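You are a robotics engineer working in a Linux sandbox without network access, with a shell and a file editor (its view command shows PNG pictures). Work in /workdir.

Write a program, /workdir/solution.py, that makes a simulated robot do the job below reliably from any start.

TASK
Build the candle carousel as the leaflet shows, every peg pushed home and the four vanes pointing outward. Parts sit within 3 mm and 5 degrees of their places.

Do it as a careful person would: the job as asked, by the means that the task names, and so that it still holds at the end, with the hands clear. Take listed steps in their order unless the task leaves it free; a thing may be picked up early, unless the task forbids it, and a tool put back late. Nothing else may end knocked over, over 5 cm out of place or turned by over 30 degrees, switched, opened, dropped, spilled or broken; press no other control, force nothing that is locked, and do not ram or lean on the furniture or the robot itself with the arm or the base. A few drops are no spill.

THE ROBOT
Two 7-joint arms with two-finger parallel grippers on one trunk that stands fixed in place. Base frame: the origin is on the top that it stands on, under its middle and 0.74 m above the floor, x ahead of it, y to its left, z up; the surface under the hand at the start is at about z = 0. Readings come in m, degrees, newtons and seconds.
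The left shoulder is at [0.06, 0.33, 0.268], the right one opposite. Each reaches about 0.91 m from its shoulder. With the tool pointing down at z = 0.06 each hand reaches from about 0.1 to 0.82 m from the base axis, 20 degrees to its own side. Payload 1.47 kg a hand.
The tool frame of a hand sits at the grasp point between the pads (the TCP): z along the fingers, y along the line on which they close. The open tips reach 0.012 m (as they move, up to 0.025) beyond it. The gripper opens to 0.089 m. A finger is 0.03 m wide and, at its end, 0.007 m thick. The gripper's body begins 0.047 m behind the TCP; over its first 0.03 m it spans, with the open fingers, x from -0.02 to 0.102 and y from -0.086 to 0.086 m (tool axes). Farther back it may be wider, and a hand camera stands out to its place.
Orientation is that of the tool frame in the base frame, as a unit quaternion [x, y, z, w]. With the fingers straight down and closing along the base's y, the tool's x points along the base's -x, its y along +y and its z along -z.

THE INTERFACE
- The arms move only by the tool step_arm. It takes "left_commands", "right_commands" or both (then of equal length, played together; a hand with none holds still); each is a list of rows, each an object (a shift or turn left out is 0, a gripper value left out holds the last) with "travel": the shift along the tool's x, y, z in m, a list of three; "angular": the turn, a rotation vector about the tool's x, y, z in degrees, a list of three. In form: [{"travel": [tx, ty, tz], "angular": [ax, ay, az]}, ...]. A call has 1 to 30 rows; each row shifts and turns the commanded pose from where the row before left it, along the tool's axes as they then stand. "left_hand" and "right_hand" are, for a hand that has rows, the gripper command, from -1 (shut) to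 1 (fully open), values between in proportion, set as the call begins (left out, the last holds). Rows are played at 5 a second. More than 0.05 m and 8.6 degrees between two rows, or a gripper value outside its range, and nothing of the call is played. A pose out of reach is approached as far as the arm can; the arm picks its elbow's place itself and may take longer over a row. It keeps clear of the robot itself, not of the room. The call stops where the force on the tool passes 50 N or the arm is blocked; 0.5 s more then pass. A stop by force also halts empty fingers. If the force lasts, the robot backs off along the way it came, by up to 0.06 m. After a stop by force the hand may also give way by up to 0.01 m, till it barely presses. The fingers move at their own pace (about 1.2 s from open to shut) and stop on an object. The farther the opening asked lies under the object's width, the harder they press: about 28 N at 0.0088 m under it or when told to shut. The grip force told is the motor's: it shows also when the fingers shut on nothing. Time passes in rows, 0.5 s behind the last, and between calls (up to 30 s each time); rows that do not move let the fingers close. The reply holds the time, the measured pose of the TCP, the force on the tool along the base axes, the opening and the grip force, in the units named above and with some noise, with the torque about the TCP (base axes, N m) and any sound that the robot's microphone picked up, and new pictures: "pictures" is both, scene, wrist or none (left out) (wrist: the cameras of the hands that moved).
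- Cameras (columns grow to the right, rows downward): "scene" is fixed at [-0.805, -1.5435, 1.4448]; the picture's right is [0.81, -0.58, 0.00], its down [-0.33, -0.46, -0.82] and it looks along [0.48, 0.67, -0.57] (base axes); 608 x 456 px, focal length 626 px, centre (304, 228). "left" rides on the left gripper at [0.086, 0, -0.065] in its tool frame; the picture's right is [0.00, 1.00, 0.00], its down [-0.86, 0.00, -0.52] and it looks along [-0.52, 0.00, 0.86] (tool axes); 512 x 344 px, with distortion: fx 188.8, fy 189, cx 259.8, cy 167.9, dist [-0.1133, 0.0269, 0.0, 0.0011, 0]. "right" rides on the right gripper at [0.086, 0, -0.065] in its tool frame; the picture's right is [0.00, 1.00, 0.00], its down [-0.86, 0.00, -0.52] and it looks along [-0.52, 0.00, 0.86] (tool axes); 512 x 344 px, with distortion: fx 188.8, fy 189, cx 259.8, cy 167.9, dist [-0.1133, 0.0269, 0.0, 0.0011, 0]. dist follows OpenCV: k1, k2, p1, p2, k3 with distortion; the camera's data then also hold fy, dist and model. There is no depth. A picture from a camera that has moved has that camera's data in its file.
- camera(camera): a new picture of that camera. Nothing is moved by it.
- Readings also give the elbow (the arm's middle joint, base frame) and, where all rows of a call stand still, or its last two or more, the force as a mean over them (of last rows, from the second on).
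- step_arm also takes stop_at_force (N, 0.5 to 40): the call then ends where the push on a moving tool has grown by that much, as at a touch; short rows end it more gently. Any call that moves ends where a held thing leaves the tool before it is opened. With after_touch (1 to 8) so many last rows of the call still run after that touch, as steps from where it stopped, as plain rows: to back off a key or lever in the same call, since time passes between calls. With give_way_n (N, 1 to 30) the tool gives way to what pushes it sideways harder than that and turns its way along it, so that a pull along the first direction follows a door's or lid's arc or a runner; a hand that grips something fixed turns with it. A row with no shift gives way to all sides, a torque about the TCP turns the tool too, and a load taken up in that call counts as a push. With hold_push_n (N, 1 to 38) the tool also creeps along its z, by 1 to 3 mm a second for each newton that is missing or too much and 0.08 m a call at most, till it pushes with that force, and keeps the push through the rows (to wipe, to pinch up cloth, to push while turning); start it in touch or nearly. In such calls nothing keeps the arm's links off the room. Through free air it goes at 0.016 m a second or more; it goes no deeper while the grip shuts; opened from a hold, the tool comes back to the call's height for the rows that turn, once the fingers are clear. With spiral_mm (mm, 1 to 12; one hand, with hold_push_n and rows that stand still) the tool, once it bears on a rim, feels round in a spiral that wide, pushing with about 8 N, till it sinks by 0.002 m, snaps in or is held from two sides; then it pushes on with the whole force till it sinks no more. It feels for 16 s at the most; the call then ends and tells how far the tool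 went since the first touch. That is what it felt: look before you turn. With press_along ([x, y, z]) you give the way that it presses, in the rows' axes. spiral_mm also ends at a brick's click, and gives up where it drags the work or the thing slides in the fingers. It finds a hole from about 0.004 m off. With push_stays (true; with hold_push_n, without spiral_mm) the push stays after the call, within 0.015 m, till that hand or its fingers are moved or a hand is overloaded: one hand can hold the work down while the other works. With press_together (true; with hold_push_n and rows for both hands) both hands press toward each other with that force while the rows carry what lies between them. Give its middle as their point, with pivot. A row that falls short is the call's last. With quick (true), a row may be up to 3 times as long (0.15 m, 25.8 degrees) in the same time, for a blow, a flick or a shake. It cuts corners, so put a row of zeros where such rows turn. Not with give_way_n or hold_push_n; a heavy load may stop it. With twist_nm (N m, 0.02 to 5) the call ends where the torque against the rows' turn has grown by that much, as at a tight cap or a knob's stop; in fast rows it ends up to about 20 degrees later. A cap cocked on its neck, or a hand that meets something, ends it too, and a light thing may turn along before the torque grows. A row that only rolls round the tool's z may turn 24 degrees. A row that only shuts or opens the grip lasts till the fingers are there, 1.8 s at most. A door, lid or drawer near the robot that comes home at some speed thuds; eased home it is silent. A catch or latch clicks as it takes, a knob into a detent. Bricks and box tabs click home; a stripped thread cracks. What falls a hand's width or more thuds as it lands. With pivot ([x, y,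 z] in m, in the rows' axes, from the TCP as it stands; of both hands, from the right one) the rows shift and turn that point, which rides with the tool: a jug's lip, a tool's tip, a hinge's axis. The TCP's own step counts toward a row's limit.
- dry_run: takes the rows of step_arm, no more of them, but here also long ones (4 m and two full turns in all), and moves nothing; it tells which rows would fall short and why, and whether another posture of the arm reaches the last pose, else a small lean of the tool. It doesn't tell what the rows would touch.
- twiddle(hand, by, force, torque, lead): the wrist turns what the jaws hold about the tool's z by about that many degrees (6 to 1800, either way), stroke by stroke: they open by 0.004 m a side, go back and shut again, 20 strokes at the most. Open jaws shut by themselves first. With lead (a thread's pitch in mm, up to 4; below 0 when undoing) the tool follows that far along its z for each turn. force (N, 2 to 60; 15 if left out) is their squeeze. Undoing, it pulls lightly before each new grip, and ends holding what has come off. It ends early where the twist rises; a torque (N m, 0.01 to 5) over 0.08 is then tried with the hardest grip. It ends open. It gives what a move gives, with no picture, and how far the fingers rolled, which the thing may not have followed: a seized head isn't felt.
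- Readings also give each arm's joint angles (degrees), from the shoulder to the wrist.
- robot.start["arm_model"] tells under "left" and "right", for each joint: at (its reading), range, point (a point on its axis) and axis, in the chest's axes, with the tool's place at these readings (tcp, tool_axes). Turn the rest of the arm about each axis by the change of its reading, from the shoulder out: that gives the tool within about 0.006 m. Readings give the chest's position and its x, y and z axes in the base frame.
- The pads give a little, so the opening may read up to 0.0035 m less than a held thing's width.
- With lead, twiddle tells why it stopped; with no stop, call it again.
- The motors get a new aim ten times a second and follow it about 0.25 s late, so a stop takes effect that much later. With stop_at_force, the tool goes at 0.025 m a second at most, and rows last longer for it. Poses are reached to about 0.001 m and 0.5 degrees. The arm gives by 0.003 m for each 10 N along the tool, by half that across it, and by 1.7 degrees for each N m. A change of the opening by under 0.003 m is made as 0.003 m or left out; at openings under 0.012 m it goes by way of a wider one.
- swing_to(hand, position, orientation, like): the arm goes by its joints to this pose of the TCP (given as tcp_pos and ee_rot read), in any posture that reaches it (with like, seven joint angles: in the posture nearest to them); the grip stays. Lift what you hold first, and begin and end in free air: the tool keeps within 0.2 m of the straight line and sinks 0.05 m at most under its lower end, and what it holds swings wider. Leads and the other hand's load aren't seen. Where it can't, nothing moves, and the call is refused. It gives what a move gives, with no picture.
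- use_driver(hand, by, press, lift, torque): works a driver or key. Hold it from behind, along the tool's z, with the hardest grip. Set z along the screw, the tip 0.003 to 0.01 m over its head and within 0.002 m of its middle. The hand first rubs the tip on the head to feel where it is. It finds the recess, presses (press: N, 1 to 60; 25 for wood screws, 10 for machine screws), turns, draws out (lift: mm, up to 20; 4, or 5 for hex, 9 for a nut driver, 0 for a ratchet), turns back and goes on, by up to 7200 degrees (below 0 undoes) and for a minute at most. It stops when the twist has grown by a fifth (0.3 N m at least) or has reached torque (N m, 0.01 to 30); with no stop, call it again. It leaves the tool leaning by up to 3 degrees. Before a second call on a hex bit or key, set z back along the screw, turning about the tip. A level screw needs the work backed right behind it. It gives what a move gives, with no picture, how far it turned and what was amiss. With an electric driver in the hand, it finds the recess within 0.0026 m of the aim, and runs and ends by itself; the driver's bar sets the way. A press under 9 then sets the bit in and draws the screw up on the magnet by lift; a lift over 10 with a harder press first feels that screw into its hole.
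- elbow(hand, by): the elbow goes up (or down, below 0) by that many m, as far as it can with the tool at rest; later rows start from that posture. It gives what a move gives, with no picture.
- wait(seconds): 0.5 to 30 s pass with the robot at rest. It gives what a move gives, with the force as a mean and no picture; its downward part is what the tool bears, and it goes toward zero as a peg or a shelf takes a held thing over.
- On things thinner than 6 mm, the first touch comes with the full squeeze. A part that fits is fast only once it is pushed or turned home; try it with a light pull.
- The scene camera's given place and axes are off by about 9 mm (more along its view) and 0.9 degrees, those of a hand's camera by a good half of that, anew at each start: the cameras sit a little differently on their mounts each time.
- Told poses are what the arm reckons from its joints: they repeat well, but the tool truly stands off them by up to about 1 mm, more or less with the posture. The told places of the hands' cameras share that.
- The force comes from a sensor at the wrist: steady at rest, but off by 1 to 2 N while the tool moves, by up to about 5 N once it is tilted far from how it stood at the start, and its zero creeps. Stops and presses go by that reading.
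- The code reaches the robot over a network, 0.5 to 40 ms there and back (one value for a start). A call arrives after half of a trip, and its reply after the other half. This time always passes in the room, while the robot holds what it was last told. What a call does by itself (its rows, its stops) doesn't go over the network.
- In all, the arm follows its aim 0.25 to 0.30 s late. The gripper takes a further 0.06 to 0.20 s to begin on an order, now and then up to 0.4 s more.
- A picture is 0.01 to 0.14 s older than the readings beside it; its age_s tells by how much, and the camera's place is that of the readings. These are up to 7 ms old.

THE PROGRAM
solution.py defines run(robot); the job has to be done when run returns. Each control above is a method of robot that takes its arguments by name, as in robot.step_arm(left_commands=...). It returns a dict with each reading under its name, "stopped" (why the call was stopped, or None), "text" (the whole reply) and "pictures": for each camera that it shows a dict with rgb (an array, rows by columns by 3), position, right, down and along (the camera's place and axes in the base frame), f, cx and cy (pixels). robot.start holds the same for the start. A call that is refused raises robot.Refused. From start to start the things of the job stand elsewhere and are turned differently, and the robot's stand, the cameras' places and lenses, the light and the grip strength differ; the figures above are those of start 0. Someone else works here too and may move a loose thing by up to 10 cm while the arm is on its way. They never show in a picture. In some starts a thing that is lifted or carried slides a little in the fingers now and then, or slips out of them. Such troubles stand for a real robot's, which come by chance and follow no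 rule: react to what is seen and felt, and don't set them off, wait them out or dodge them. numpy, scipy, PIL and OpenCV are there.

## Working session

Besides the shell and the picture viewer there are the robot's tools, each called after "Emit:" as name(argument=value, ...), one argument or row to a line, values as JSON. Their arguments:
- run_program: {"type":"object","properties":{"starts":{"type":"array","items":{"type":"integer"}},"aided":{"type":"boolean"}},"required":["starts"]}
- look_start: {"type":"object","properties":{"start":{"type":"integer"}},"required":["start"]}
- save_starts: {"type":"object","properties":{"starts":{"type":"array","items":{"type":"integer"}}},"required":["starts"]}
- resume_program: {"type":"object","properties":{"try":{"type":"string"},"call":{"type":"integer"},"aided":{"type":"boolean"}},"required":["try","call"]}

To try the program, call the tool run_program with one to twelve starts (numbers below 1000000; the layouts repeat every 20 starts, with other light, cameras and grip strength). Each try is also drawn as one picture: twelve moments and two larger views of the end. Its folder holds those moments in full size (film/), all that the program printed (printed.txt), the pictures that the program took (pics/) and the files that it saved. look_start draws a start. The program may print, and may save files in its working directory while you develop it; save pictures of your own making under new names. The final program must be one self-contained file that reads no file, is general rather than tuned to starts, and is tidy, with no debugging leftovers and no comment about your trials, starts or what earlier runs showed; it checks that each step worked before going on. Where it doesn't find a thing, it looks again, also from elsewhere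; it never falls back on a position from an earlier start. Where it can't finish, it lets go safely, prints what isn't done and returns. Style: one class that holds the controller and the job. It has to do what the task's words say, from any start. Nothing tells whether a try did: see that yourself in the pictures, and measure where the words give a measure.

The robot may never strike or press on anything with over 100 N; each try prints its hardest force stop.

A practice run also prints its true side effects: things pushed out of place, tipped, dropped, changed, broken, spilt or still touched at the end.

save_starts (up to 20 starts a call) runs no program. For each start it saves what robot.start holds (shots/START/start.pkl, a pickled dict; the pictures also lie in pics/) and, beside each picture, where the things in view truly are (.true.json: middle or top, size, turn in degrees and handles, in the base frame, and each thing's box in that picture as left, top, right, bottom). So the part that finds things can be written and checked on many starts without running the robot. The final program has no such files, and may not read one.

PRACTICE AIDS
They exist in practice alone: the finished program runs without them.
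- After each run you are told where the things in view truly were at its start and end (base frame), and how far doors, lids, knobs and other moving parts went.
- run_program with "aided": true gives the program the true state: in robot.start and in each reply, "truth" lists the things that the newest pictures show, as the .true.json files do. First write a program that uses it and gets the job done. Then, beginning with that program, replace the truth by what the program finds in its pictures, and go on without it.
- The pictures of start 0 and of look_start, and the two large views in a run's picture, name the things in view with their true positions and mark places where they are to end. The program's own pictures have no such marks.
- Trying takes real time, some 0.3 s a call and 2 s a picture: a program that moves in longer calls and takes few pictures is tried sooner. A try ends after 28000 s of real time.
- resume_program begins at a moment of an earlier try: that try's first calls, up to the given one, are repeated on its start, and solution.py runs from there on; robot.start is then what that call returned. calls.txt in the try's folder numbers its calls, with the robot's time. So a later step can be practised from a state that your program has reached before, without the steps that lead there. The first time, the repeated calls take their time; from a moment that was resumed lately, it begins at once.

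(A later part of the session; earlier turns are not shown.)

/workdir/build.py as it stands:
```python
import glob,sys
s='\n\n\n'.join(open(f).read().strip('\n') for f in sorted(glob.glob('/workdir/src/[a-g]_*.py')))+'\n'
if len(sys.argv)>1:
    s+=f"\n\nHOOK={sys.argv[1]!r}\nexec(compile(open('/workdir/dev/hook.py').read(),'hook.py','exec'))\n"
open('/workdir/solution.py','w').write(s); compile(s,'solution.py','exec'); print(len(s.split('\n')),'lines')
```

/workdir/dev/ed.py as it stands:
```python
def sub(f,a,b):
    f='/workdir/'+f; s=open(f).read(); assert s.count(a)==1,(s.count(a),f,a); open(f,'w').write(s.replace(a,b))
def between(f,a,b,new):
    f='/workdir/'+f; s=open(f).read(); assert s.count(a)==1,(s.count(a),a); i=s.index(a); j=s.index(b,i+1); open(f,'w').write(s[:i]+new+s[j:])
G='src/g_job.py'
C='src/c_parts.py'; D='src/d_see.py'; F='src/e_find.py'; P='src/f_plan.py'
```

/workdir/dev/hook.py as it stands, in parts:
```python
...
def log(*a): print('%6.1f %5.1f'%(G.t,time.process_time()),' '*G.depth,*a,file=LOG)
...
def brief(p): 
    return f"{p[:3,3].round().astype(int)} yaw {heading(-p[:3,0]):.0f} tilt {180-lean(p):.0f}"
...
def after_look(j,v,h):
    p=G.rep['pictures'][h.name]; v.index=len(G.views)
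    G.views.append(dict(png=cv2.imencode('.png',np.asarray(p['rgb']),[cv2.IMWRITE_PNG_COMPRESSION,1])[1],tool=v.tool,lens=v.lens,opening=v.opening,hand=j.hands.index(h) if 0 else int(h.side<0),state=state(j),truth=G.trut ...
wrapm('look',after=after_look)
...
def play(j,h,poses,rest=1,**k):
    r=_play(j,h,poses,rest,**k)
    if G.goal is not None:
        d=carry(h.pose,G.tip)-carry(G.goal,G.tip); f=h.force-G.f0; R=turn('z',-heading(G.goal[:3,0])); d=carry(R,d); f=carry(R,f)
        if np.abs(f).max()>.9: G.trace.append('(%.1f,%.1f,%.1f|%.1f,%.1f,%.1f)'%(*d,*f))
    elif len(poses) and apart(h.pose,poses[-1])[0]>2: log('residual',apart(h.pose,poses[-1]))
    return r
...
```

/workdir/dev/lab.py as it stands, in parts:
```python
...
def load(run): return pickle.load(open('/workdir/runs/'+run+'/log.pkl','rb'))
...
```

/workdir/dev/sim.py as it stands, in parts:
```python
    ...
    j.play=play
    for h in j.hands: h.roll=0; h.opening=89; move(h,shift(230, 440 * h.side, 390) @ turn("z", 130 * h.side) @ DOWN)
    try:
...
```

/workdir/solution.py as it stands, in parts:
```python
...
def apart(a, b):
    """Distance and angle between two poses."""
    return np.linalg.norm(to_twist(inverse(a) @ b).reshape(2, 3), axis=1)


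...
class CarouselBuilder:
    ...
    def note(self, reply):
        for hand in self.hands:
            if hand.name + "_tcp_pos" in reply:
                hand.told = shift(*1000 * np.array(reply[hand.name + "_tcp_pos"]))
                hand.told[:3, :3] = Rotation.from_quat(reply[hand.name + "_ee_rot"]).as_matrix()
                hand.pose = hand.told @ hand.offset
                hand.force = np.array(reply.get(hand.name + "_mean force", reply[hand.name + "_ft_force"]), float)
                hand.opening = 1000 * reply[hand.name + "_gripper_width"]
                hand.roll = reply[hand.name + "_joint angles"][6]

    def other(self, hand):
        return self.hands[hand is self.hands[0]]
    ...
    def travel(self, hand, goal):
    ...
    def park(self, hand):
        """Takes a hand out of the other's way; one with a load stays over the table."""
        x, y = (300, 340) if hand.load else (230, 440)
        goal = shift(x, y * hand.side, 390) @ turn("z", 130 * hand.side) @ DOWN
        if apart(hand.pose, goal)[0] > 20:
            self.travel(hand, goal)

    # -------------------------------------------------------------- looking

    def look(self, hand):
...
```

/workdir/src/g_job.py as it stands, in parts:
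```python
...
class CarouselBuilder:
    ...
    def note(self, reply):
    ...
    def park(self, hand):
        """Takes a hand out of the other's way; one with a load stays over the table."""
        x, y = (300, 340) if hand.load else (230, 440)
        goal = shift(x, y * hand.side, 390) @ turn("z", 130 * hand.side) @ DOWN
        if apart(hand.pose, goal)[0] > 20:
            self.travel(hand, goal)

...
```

```bash
cd /workdir && grep -v " look " runs/030_start340/log.txt | cut -c1-190 | head -70
```

```text
   0.0   1.4  == pick vane call 754
1075.2   8.5   plan ('right', '[  53 -192   34] yaw -8 tilt 16', 'site', [20.0, 0.0, 6.0], 'w', 15, 33, 'ho', 6, 'cost 164.9') dry 14
1103.1   9.8    took w 12.1 F [-0.1  0.1  0.1]
1106.6   9.8  == deliver right call 783
1106.6   9.8   set_down
1132.4  10.5    NOTE stopped in row 12 (right hand): the force on the tool changed by as much as was asked; the commanded pose now lies on the row's line, as far along as the tool got
1132.4  10.5    STOP call 790 right_tcp_pos=[0.293, -0.294, 0.05] right_ee_rot=[1.0, 0.003, 0.001, -0.001] right_ft_force=[-0.2, 0.1, -0.2] right_moment=[0.01, 0.02, 0.01] right_gripper_widt
1135.9  10.5  !! deliver RuntimeError('the vane had to be put down')
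1139.3  10.5  survey
1194.2  29.0  mounts [  0.5  -6.5 -13.4  -0.1  -0.3   0.0] [  5.0  -3.2 -12.0   0.1  -0.1  -0.4] told [0.0 0.0 0.0] [0.0 0.0 0.0]
1194.2  29.0     board [291 -26  14] yaw 0 tilt 0.0 err [ 1.3 -0.8  0.0] true -90/0.0 sc 0.83 n 6179 c -1.00 
1194.2  29.0     base [277 -26  28] yaw 90 tilt 0.3 err [ 1.5 -1.0 -0.0] true -90/0.0 sc 0.64 n 1579 c 0.80 
1194.2  29.0     spindle [276 -26 119] yaw -123 tilt 0.5 err [ 1.3 -0.5  0.7] true -123/0.0 sc -1.00 n -1 c -1.00 HOME
1194.2  29.0     pillar [276 -76  99] yaw -15 tilt 0.7 err [ 1.4 -1.1  0.8] true -103/0.0 sc -1.00 n -1 c -1.00 HOME
1194.2  29.0     pillar [276  24  99] yaw 105 tilt 0.5 err [ 1.3 -0.9  1.1] true 15/0.0 sc -1.00 n -1 c -1.00 HOME
1194.2  29.0     yoke [277 -26 162] yaw 90 tilt 1.0 err [ 1.5 -0.9  1.4] true -90/0.0 sc -1.00 n -1 c -1.00 HOME
1194.2  29.0     candle [224 -70  66] yaw -15 tilt 0.5 err [ 1.2 -1.2  0.4] true -105/0.0 sc -1.00 n -1 c -1.00 HOME
1194.2  29.0     candle [329  18  67] yaw 120 tilt 0.2 err [ 0.7 -1.1  0.7] true 30/0.0 sc -1.00 n -1 c -1.00 HOME
1194.2  29.0     candle [224  18  67] yaw -135 tilt 0.5 err [ 1.0 -0.3  0.5] true 135/0.0 sc -1.00 n -1 c -1.00 HOME
1194.2  29.0     candle [329 -70  66] yaw 30 tilt 1.1 err [ 1.8 -1.0  0.1] true -60/0.0 sc -1.00 n -1 c -1.00 HOME
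1194.2  29.0     hub [276 -27 193] yaw 45 tilt 1.2 err [ 1.1 -0.9  0.5] true 135/1.0 sc 0.71 n 632 c -1.00 HOME
1194.2  29.0     vane [233  15 204] yaw 135 tilt 2.8 err [ 1.1 -0.7  1.5] true 135/2.0 sc 0.69 n 767 c -1.00 HOME
1194.2  29.0     vane [234 -70 203] yaw -134 tilt 2.8 err [1.6 0.2 0.7] true -135/3.0 sc 0.65 n 573 c -1.00 HOME
1194.2  29.0     vane [319 -70 204] yaw -45 tilt 3.3 err [ 1.2 -0.9  0.8] true -45/3.0 sc 0.72 n 667 c -1.00 HOME
1194.2  29.0     vane [ 271 -286   24] yaw 177 tilt 77.1 err [ 2.3 -1.5 -0.0] true 177/77.0 sc 0.77 n 295 c 0.92 
1194.2  29.0  == pick vane call 819
1218.9  30.6   plan ('right', '[ 316 -270   39] yaw -93 tilt 6', 'site', [0, 0, -8], 'w', 6.6, 24.6, 'ho', 1, 'cost 53.3') dry 20
1238.3  32.2    took w 7.2 F [-0.2  0.2 -0.1]
1242.5  32.6   load vane [ 271 -285   85] yaw 177 tilt 75.7 err [ 2.2 -0.9  1.1] true 177/77.0 sc 0.66 n 83 c 0.82 moved [-0.0 -0.0 -0.1  0.1  0.5  0.0]
1242.5  32.6  == deliver right call 838
1243.7  33.1   load vane [ 271 -285   85] yaw 177 tilt 75.7 err [ 2.2 -0.9  1.2] true 177/77.0 sc 0.67 n 83 c 0.82 moved [-0.0  0.0 -0.0  0.0  0.0 -0.0]
1243.7  33.6   meeting ('[330   0 330] yaw 115 tilt 38', '[321  44 349] yaw 25 tilt 38', 'cost 8.9 34.5')
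1254.2  34.0   load vane [358  43 324] yaw 26 tilt 48.1 err [ 1.3 -0.7  0.4] true 25/48.0 sc 0.85 n 96 c 0.94 moved [ 0.6  0.1  1.3 -0.3 10.2 -0.5]
1254.2  34.1   dry left hand would fall short: row 5, 6, 7, 8 (row 5: the arm would meet the other arm; short by 0.019 m and 0.0 degrees; another posture of the arm reaches the last pose)
1254.2  34.3   dry left hand would fall short: row 5, 6, 7 (row 5: the arm would meet the other arm; short by 0.007 m and 0.0 degrees; another posture of the arm reaches the last pose)
1254.2  34.3   dry left hand would fall short: row 5, 6, 7, 8 (row 5: the arm would meet the other arm; short by 0.009 m and 0.0 degrees; another posture of the arm reaches the last pose)
1273.7  34.7    took w 12.1 F [-0.2  0.7  0.9]
1283.7  34.8  == deliver left call 866
1284.4  35.2   load vane [357  45 324] yaw 25 tilt 46.4 err [0.5 0.7 0.2] true 25/48.0 sc 0.70 n 39 c 0.98 moved [ 0.1  0.0 -0.0 -0.0 -0.1  0.1]
1284.4  35.2   seat [296  -7 233] yaw 45 tilt 1 cost 2.6
1289.5  35.7    load vane [318  16 233] yaw 45 tilt 1.2 err [ 0.6 -0.4  0.6] true 45/2.0 sc 0.78 n 32 c 0.98 moved [-0.1 -0.1 -0.1  0.1  0.0 -0.1]
1289.5  36.5    sight base [276 -26  28] yaw 91 tilt 0.2 err [ 0.6 -1.0 -0.3] true -90/0.0 sc 0.61 n 143 c 0.80 ; spindle [275 -26 118] yaw -124 tilt 0.2 err [ 0.4 -0.3  0.2] true -123/0.0 s
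1312.4  36.6    feed True [1:-0.2,0.1] (0.2,0.1,-0.1|0.0,-0.2,1.8) (0.2,0.1,-0.1|-0.1,-0.2,2.5) (0.3,0.5,-0.2|-0.2,-0.3,4.4) (0.3,0.5,-0.2|-0.2,-0.3,4.4)
1318.8  37.6    sight base [276 -26  28] yaw 90 tilt 0.2 err [ 0.8 -1.1 -0.1] true -90/0.0 sc 0.65 n 133 c 0.80 ; spindle [276 -26 118] yaw -123 tilt 0.4 err [-0.3 -0.5  0.4] true -123/0.0 s
1318.8  37.8   seated vane [319  18 203] yaw 45 tilt 2.4 err [-0.2 -0.4  0.4] true 45/3.0 sc 0.84 n 94 c 0.97
1318.8  37.8  survey
1364.0  51.6  mounts [  0.5  -6.5 -13.4  -0.1  -0.3   0.0] [  5.0  -3.2 -12.0   0.1  -0.1  -0.4] told [0.0 0.0 0.0] [0.0 0.0 0.0]
1364.0  51.6     board [291 -26  14] yaw 0 tilt 0.0 err [ 1.3 -0.6  0.0] true -90/0.0 sc 0.83 n 6094 c -1.00 
1364.0  51.6     base [276 -26  28] yaw 90 tilt 0.2 err [ 1.4 -0.9 -0.1] true -90/0.0 sc 0.64 n 1574 c 0.80 
1364.0  51.6     spindle [277 -26 118] yaw -123 tilt 0.3 err [ 0.9 -0.9  0.5] true -123/0.0 sc 0.72 n 31 c -1.00 HOME
1364.0  51.6     pillar [276 -76  99] yaw -15 tilt 0.6 err [ 1.5 -1.2  1.0] true -103/0.0 sc -1.00 n -1 c -1.00 HOME
1364.0  51.6     pillar [276  24  99] yaw 105 tilt 0.5 err [ 1.1 -0.9  1.0] true 15/0.0 sc -1.00 n -1 c -1.00 HOME
1364.0  51.6     yoke [276 -26 162] yaw 90 tilt 0.5 err [ 1.4 -0.2  1.3] true -90/0.0 sc -1.00 n -1 c -1.00 HOME
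1364.0  51.6     candle [224 -70  66] yaw -15 tilt 0.4 err [ 1.1 -0.7  0.4] true -105/0.0 sc 0.00 n 0 c -1.00 HOME
1364.0  51.6     candle [329  19  67] yaw 120 tilt 0.5 err [ 0.6 -0.5  0.7] true 30/0.0 sc 0.00 n 0 c -1.00 HOME
1364.0  51.6     candle [224  18  66] yaw -135 tilt 0.3 err [ 0.9 -0.4  0.4] true 135/0.0 sc 0.90 n 18 c -1.00 HOME
1364.0  51.6     candle [329 -69  66] yaw 30 tilt 1.4 err [2.1 0.0 0.3] true -60/0.0 sc 0.83 n 18 c -1.00 HOME
1364.0  51.6     hub [277 -26 193] yaw 45 tilt 0.4 err [ 0.9 -0.8  0.2] true 135/0.0 sc 0.65 n 358 c -1.00 HOME
1364.0  51.6     vane [234  17 204] yaw 135 tilt 2.7 err [ 0.7 -0.7  1.3] true 135/3.0 sc 0.68 n 751 c -1.00 HOME
1364.0  51.6     vane [234 -69 204] yaw -135 tilt 2.0 err [ 1.5 -1.0  0.9] true -135/2.0 sc 0.67 n 535 c -1.00 HOME
1364.0  51.6     vane [320 -68 204] yaw -45 tilt 3.1 err [ 1.2 -0.5  0.8] true -45/2.0 sc 0.71 n 538 c -1.00 HOME
1364.0  51.6     vane [319  17 204] yaw 45 tilt 3.1 err [ 0.3 84.9  0.6] true -45/2.0 sc 0.68 n 474 c 0.97 HOME
1364.0  51.6  == true call 916
1364.0  51.6  truing False
1383.2  51.6  end calls 918 views 25
```

View /workdir/runs/030_start340/film.png

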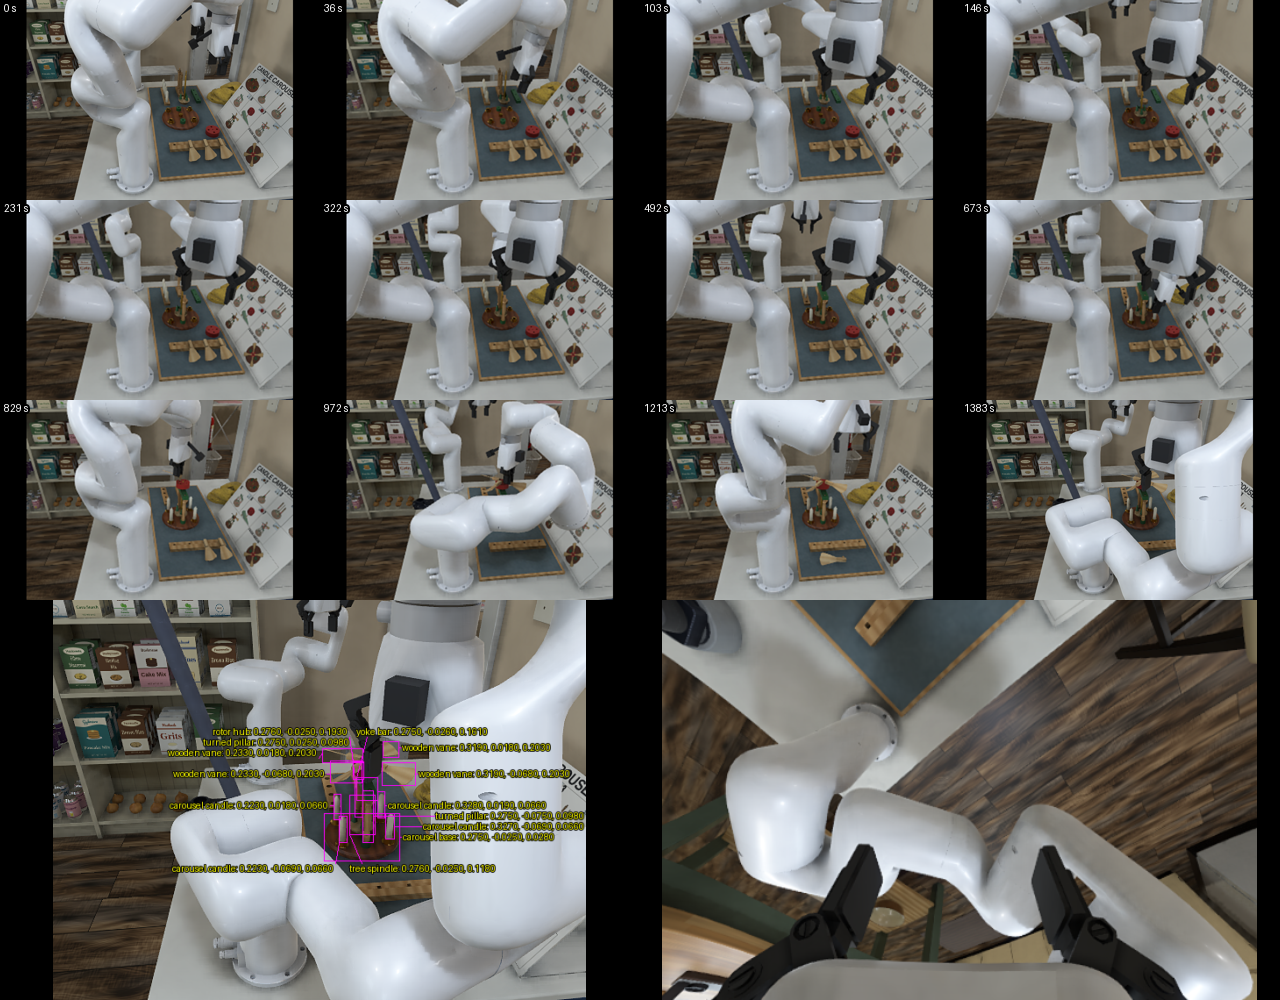

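```bash
cd /workdir && ls runs/030_start340; sed -n '5,8p;900,903p' runs/030_start340/calls.txt | cut -c1-300; grep -h "STOP" runs/02[589]_*/log.txt runs/030*/log.txt | sed -E 's/.*(left|right)_tcp_pos=(\[[^]]*\]).*joint angles=(\[[^]]*\]).*elbow=(\[[^]]*\]).*/\1 \2 \3 \4/' | cut -c1-160 | head -40; grep -h "joint . at its end\|joint 1" runs/02[89]_*/log.txt | grep -v " dry " | cut -c1-260 | head
```

```text
calls.txt
film
film.png
log.txt
pics
printed.txt
solution.py
views.pkl
5 8.8 s step_arm
6 12.4 s step_arm
7 13.2 s step_arm
8 16.9 s step_arm
900 1331.0 s step_arm
901 1331.8 s step_arm
902 1335.1 s step_arm
903 1335.8 s step_arm
left [0.445, 0.214, 0.052] [81.1, 15.3, -62.6, 141.4, 24.5, 34.5, -91.4] [0.122, 0.238, 0.544]
left [0.281, 0.257, 0.095] [-26.5, -47.5, 38.8, 172.6, 51.7, 59.8, 60.1] [-0.094, 0.216, 0.496]
right [0.288, 0.065, 0.046] [93.5, 18.4, -33.1, 130.9, 17.9, 35.0, 47.1] [0.08, -0.194, 0.532]
left [0.278, -0.067, 0.231] [158.9, -78.7, -68.4, 117.8, -58.4, 89.8, -36.0] [0.342, 0.387, 0.345]
left [0.372, 0.117, 0.274] [101.8, -36.0, -53.7, 126.3, -28.4, 79.2, -24.8] [0.131, 0.465, 0.523]
left [0.46, 0.182, 0.052] [120.6, -77.2, -89.6, 130.8, -80.0, 82.3, -34.4] [0.251, 0.549, 0.333]
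left [0.38, 0.134, 0.273] [82.8, -26.9, -42.9, 127.5, -18.9, 75.0, -41.4] [0.083, 0.432, 0.547]
left [0.422, 0.196, 0.1] [40.7, -3.0, -20.4, 143.1, -1.6, 41.2, 111.1] [0.098, 0.322, 0.563]
right [0.178, -0.177, 0.039] [84.3, -49.2, -84.7, 173.3, -37.2, 46.2, -29.5] [0.09, -0.553, 0.463]
right [0.094, -0.198, 0.099] [58.5, -76.5, -77.6, 180.4, -32.1, 80.0, 13.4] [-0.044, -0.597, 0.347]
right [0.293, -0.294, 0.05] [69.1, -69.0, -77.6, 169.0, -73.9, 71.6, 57.5] [0.012, -0.6, 0.383]
 672.2  77.1   NOTE left hand out of reach, approached as far as the arm can: row 8 (row 8: joint 1 at its end (1 is at the shoulder); short by 0.019 m and 1.0 degrees)
 643.3  72.4     NOTE left hand out of reach, approached as far as the arm can: row 1 (row 1: joint 1 at its end (1 is at the shoulder); short by 0.004 m and 1.0 degrees)
 652.1  72.5    NOTE left hand out of reach, approached as far as the arm can: row 2 (row 2: joint 1 at its end (1 is at the shoulder); short by 0.006 m and 0.0 degrees)
 653.0  72.5  NOTE left hand out of reach, approached as far as the arm can: row 2 (row 2: joint 1 at its end (1 is at the shoulder); short by 0.009 m and 0.0 degrees)
```

```bash
cd /workdir && python3 - <<'EOF'
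import pickle,glob
f=sorted(glob.glob('shots/*/start.pkl'))[0]
s=pickle.load(open(f,'rb'))
import pprint
for side in ('left','right'):
    m=s['arm_model'][side]
    pprint.pprint(m,width=200)
EOF
```

```text
{'at': [73.11, -15.02, -42.31, 118.84, -10.64, 72.77, -145.03],
 'axis': [[0.0, 0.0, -1.0], [0.9569, 0.2905, 0.0], [0.0753, -0.2481, -0.9658], [0.5188, 0.8369, -0.1745], [-0.7823, 0.5471, 0.2979], [0.5735, 0.8192, 0.0017], [0.0004, -0.0024, 1.0]],
 'point': [[0.06, 0.33, 0.0], [0.06, 0.33, 0.0], [0.0379, 0.4027, 0.283], [0.0826, 0.3771, 0.2931], [0.3773, 0.1883, 0.2638], [0.3773, 0.1883, 0.2638], [0.4395, 0.145, 0.1667]],
 'range': [[-175.0, 175.0], [-116.0, 118.0], [-175.0, 175.0], [-3.0, 181.0], [-175.0, 175.0], [-95.0, 178.0], [-175.0, 175.0]],
 'slides': [False, False, False, False, False, False, False],
 'tcp': [0.4395, 0.1453, 0.0169],
 'tool_axes': [[-1.0, 0.0005, 0.0004], [0.0005, 1.0, 0.0024], [-0.0004, 0.0024, -1.0]]}
{'at': [80.58, -30.18, -49.38, 126.02, -23.19, 75.9, -138.67],
 'axis': [[0.0, 0.0, 1.0], [-0.9865, 0.1636, 0.0], [-0.0823, -0.4959, 0.8644], [-0.535, 0.7538, 0.3816], [0.7285, 0.6403, -0.2437], [-0.6603, 0.751, -0.0003], [0.0001, -0.0003, -1.0]],
 'point': [[0.06, -0.33, 0.0], [0.06, -0.33, 0.0], [0.0359, -0.4753, 0.2533], [0.08, -0.4527, 0.2705], [0.3627, -0.2448, 0.2561], [0.3627, -0.2448, 0.2561], [0.4198, -0.1947, 0.1591]],
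 'range': [[-175.0, 175.0], [-116.0, 118.0], [-175.0, 175.0], [-3.0, 181.0], [-175.0, 175.0], [-95.0, 178.0], [-175.0, 175.0]],
 'slides': [False, False, False, False, False, False, False],
 'tcp': [0.4198, -0.1947, 0.0093],
 'tool_axes': [[-1.0, 0.0003, -0.0001], [0.0003, 1.0, -0.0003], [0.0001, -0.0003, -1.0]]}
```

```bash
cd /workdir && python3 - <<'EOF'
import sys; sys.path.insert(0,'/workdir/dev')
from ed import *
sub('dev/hook.py',"log('look',v.index,h.name,brief(h.pose))","log('look',v.index,h.name,brief(h.pose),'el',np.round(1000*np.array(G.rep[h.name+'_elbow'])).astype(int),np.round(G.rep[h.name+'_joint angles']).astype(int))")
EOF
cat > dev/x6.py <<'EOF'
def show(h,r): log(h.name,brief(h.pose),np.round(r[h.name+'_elbow'],3).tolist(),r[h.name+'_joint angles'],r['stopped'])
for h in j.hands:
    j.park(h); show(h,j.play(h,[]))
    for k in range(3):
        r=spy.elbow(hand=h.name,by=0.3); j.note(r); show(h,r); log(r['text'][-400:].replace('\n',' | '))
raise SystemExit
EOF
python3 build.py 'most=5;from=030_start340:916;exec=x6.py'
```

```text
1917 lines
```

Emit:
resume_program(
  try="030_start340",
  call=916,
  aided=true,
)

```text
start 340: the program ran to its end; ended at 1383 s after 11 calls; force stops 0; side effects: none; picture: runs/031_start340/film.png
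truly, at the start (base frame, m): carousel base middle [0.275, -0.025, 0.028], turned -90.0 degrees; tree spindle middle [0.32, 0.115, 0.102], turned -90.0 degrees; turned pillar middle [0.315, 0.19, 0.082], turned -90.0 degrees; turned pillar middle [0.315, 0.245, 0.082], turned -90.0 degrees; yoke bar middle [0.395, 0.165, 0.02], turned -90.0 degrees; rotor hub middle [0.39, -0.14, 0.022], turned -90.0 degrees; wooden vane middle [0.275, -0.253, 0.028], turned -90.0 degrees; wooden vane middle [0.335, -0.253, 0.028], turned -90.0 degrees; wooden vane middle [0.395, -0.253, 0.028], turned -90.0 degrees; carousel candle middle [0.23, 0.115, 0.05], turned -90.0 degrees; carousel candle middle [0.23, 0.16, 0.05], turned -90.0 degrees; carousel candle middle [0.23, 0.205, 0.05], turned -90.0 degrees; carousel candle middle [0.23, 0.25, 0.05], turned -90.0 degrees; leaflet middle [0.556, -0.207, 0.133], turned -90.0 degrees; parts board middle [0.29, -0.025, 0.014], turned -90.0 degrees; yellow t-shirt middle [0.574, 0.136, 0.035], its own corners (two of the hem, then the upper outer ends) [[0.598, 0.076, 0.001], [0.551, 0.127, 0.001], [0.585, 0.242, 0.001], [0.613, 0.16, 0.001]], the middle of its top edge [0.595, 0.152, 0.077], 17% lying open
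truly, at the end (base frame, m): carousel base middle [0.275, -0.025, 0.028], turned -90.0 degrees; tree spindle middle [0.275, -0.026, 0.118], turned -124.0 degrees; turned pillar middle [0.275, -0.076, 0.098], turned -103.0 degrees; turned pillar middle [0.275, 0.024, 0.098], turned 15.0 degrees; yoke bar middle [0.275, -0.026, 0.161], turned -90.0 degrees; rotor hub middle [0.275, -0.025, 0.193], turned 136.0 degrees; wooden vane middle [0.318, 0.018, 0.205], turned 46.0 degrees; wooden vane middle [0.231, 0.017, 0.203], turned 136.0 degrees; wooden vane middle [0.233, -0.069, 0.203], turned -134.0 degrees; wooden vane middle [0.319, -0.067, 0.203], turned -44.0 degrees; carousel candle middle [0.223, -0.069, 0.066], turned -105.0 degrees; carousel candle middle [0.327, 0.018, 0.066], turned 30.0 degrees; carousel candle middle [0.223, 0.018, 0.066], turned 135.0 degrees; carousel candle middle [0.327, -0.069, 0.066], turned -60.0 degrees
```

```bash
cd /workdir && cut -c1-260 runs/031_start340/log.txt
```

```text
1365.7   1.0  left [230 440 390] yaw 130 tilt 0 [0.198, 0.592, 0.297] [115.9, -94.4, -10.8, 116.2, -27.5, 156.3, 41.4] None
1368.1   1.0  NOTE left hand out of reach, approached as far as the arm can: row 1
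1368.1   1.0  left [230 440 390] yaw 130 tilt 0 [-0.151, 0.383, 0.471] [9.8, -56.6, -18.3, 128.6, -16.3, 105.9, -55.1] None
1368.1   1.0  1, -0.1963, 0.2706] | right_ee_rot: [-0.565, 0.815, -0.075, -0.104] | right_ft_force: [-0.5, 0.6, -0.6] | right_moment: [-0.12, -0.02, 0.05] | right_gripper_width: 0.0887 | right_gripper_force: 0.1 | right_joint angles: [76.2, -42.6, -25.1, 140.4
1369.2   1.0  NOTE left hand out of reach, approached as far as the arm can: row 1
1369.2   1.0  left [230 440 390] yaw 130 tilt 0 [-0.14, 0.305, 0.487] [-9.9, -52.5, -10.4, 129.4, -8.8, 102.5, -68.1] None
1369.2   1.0  1, -0.1963, 0.2706] | right_ee_rot: [-0.565, 0.815, -0.075, -0.104] | right_ft_force: [-0.4, 0.6, -0.6] | right_moment: [-0.12, -0.02, 0.05] | right_gripper_width: 0.0887 | right_gripper_force: 0.2 | right_joint angles: [76.2, -42.6, -25.1, 140.4
1370.3   1.0  NOTE left hand out of reach, approached as far as the arm can: row 1
1370.3   1.0  left [230 440 390] yaw 130 tilt 0 [-0.119, 0.251, 0.493] [-24.9, -51.1, -3.5, 129.6, -3.2, 101.3, -77.7] None
1370.3   1.0  52, -0.1962, 0.2706] | right_ee_rot: [-0.565, 0.815, -0.075, -0.104] | right_ft_force: [-0.4, 0.5, -0.6] | right_moment: [-0.1, -0.02, 0.05] | right_gripper_width: 0.0887 | right_gripper_force: 0.1 | right_joint angles: [76.2, -42.6, -25.1, 140.4
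1378.7   1.0  right [ 230 -439  390] yaw -130 tilt 0 [0.203, -0.59, 0.295] [117.1, -94.8, -10.1, 116.0, -27.0, 156.8, 42.9] None
1381.1   1.0  NOTE right hand out of reach, approached as far as the arm can: row 1
1381.1   1.0  right [ 229 -439  391] yaw -130 tilt 0 [-0.151, -0.386, 0.47] [10.5, -56.8, -18.7, 128.4, -16.4, 106.2, -54.4] None
1381.1   1.0  ight_ft_force: [-0.7, 0.2, -0.6] | right_moment: [-0.05, -0.07, 0.02] | right_gripper_width: 0.0887 | right_gripper_force: 0.0 | right_joint angles: [10.5, -56.8, -18.7, 128.4, -16.4, 106.2, -54.4] | right_elbow: [-0.151, -0.3859, 0.4698] | right
1382.2   1.0  NOTE right hand out of reach, approached as far as the arm can: row 1
1382.2   1.0  right [ 230 -439  390] yaw -130 tilt 0 [-0.141, -0.309, 0.487] [-8.9, -52.6, -11.1, 129.2, -9.1, 102.7, -67.3] None
1382.2   1.0   | right_ft_force: [-0.6, 0.5, -0.6] | right_moment: [-0.1, -0.05, 0.02] | right_gripper_width: 0.0887 | right_gripper_force: 0.1 | right_joint angles: [-8.9, -52.6, -11.1, 129.2, -9.1, 102.7, -67.3] | right_elbow: [-0.141, -0.3091, 0.4868] | rig
1383.2   1.0  NOTE right hand out of reach, approached as far as the arm can: row 1
1383.2   1.0  right [ 229 -439  390] yaw -130 tilt 0 [-0.126, -0.267, 0.492] [-20.4, -51.4, -5.9, 129.4, -4.7, 101.7, -74.7] None
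1383.2   1.0   | right_ft_force: [-0.6, 0.4, -0.6] | right_moment: [-0.08, -0.06, 0.03] | right_gripper_width: 0.0887 | right_gripper_force: 0.1 | right_joint angles: [-20.4, -51.4, -5.9, 129.4, -4.7, 101.7, -74.7] | right_elbow: [-0.1258, -0.267, 0.492] | rig
1383.2   1.0  end calls 927 views 0
```

```bash
cd /workdir && cat > /tmp/e1.py <<'EOF'
import sys; sys.path.insert(0,'/workdir/dev')
from ed import *
sub(G,'''                hand.roll = reply[hand.name + "_joint angles"][6]
''','''                hand.roll = reply[hand.name + "_joint angles"][6]
                hand.elbow = 1000 * reply[hand.name + "_elbow"][2]
''')
sub(G,'''        """Takes a hand out of the other's way; one with a load stays over the table."""''','''        """Takes a hand out of the other's way and raises its elbow; one with a load stays over the table."""''')
sub(G,'''        if apart(hand.pose, goal)[0] > 20:
            self.travel(hand, goal)
''','''        if apart(hand.pose, goal)[0] > 20:
            self.travel(hand, goal)
            if hand.elbow < 430:
                self.note(self.robot.elbow(hand=hand.name, by=(460 - hand.elbow) / 1000))
''')
sub('dev/sim.py',"h.roll=0; h.opening=89;","h.roll=0; h.elbow=500; h.opening=89;")
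EOF
python3 /tmp/e1.py; python3 build.py 'most=10'; awk 'length>120' solution.py; cd dev; timeout 550 python3 sim.py -vanes 0 1 4 5 11 12 2>&1 | cut -c1-220
```

```text
1920 lines
0 vaR3/0:8 vaR3/0:10 vaR3/0:9 vaR46[x70]>H17/0:49 cpu 4
1 vaR3/0:8 vaR3/0:12 vaR3/0:10 vaL18[x20]>H8[x70]>H11/0:71 cpu 21
4 vaR27[x20]>H11[x70]>H12/0:66 vaR3/0:13 vaR2/0:9 vaR41[x70]>H24/0:49 cpu 10
5 vaR3/0:8 vaR3/0:11 vaR2/0:9 vaR45[x0]>H24/0:44 cpu 7
11 vaR4/0:11 vaL16[x20]>H10[x70]>H11/0:57 vaR3/0:8 vaR3/0:9 cpu 10
12 vaR26[x20]>H11[x70]>H12/0:65 vaR3/0:10 vaR3/0:9 vaR44[x70]>H18/0:44 cpu 10
```

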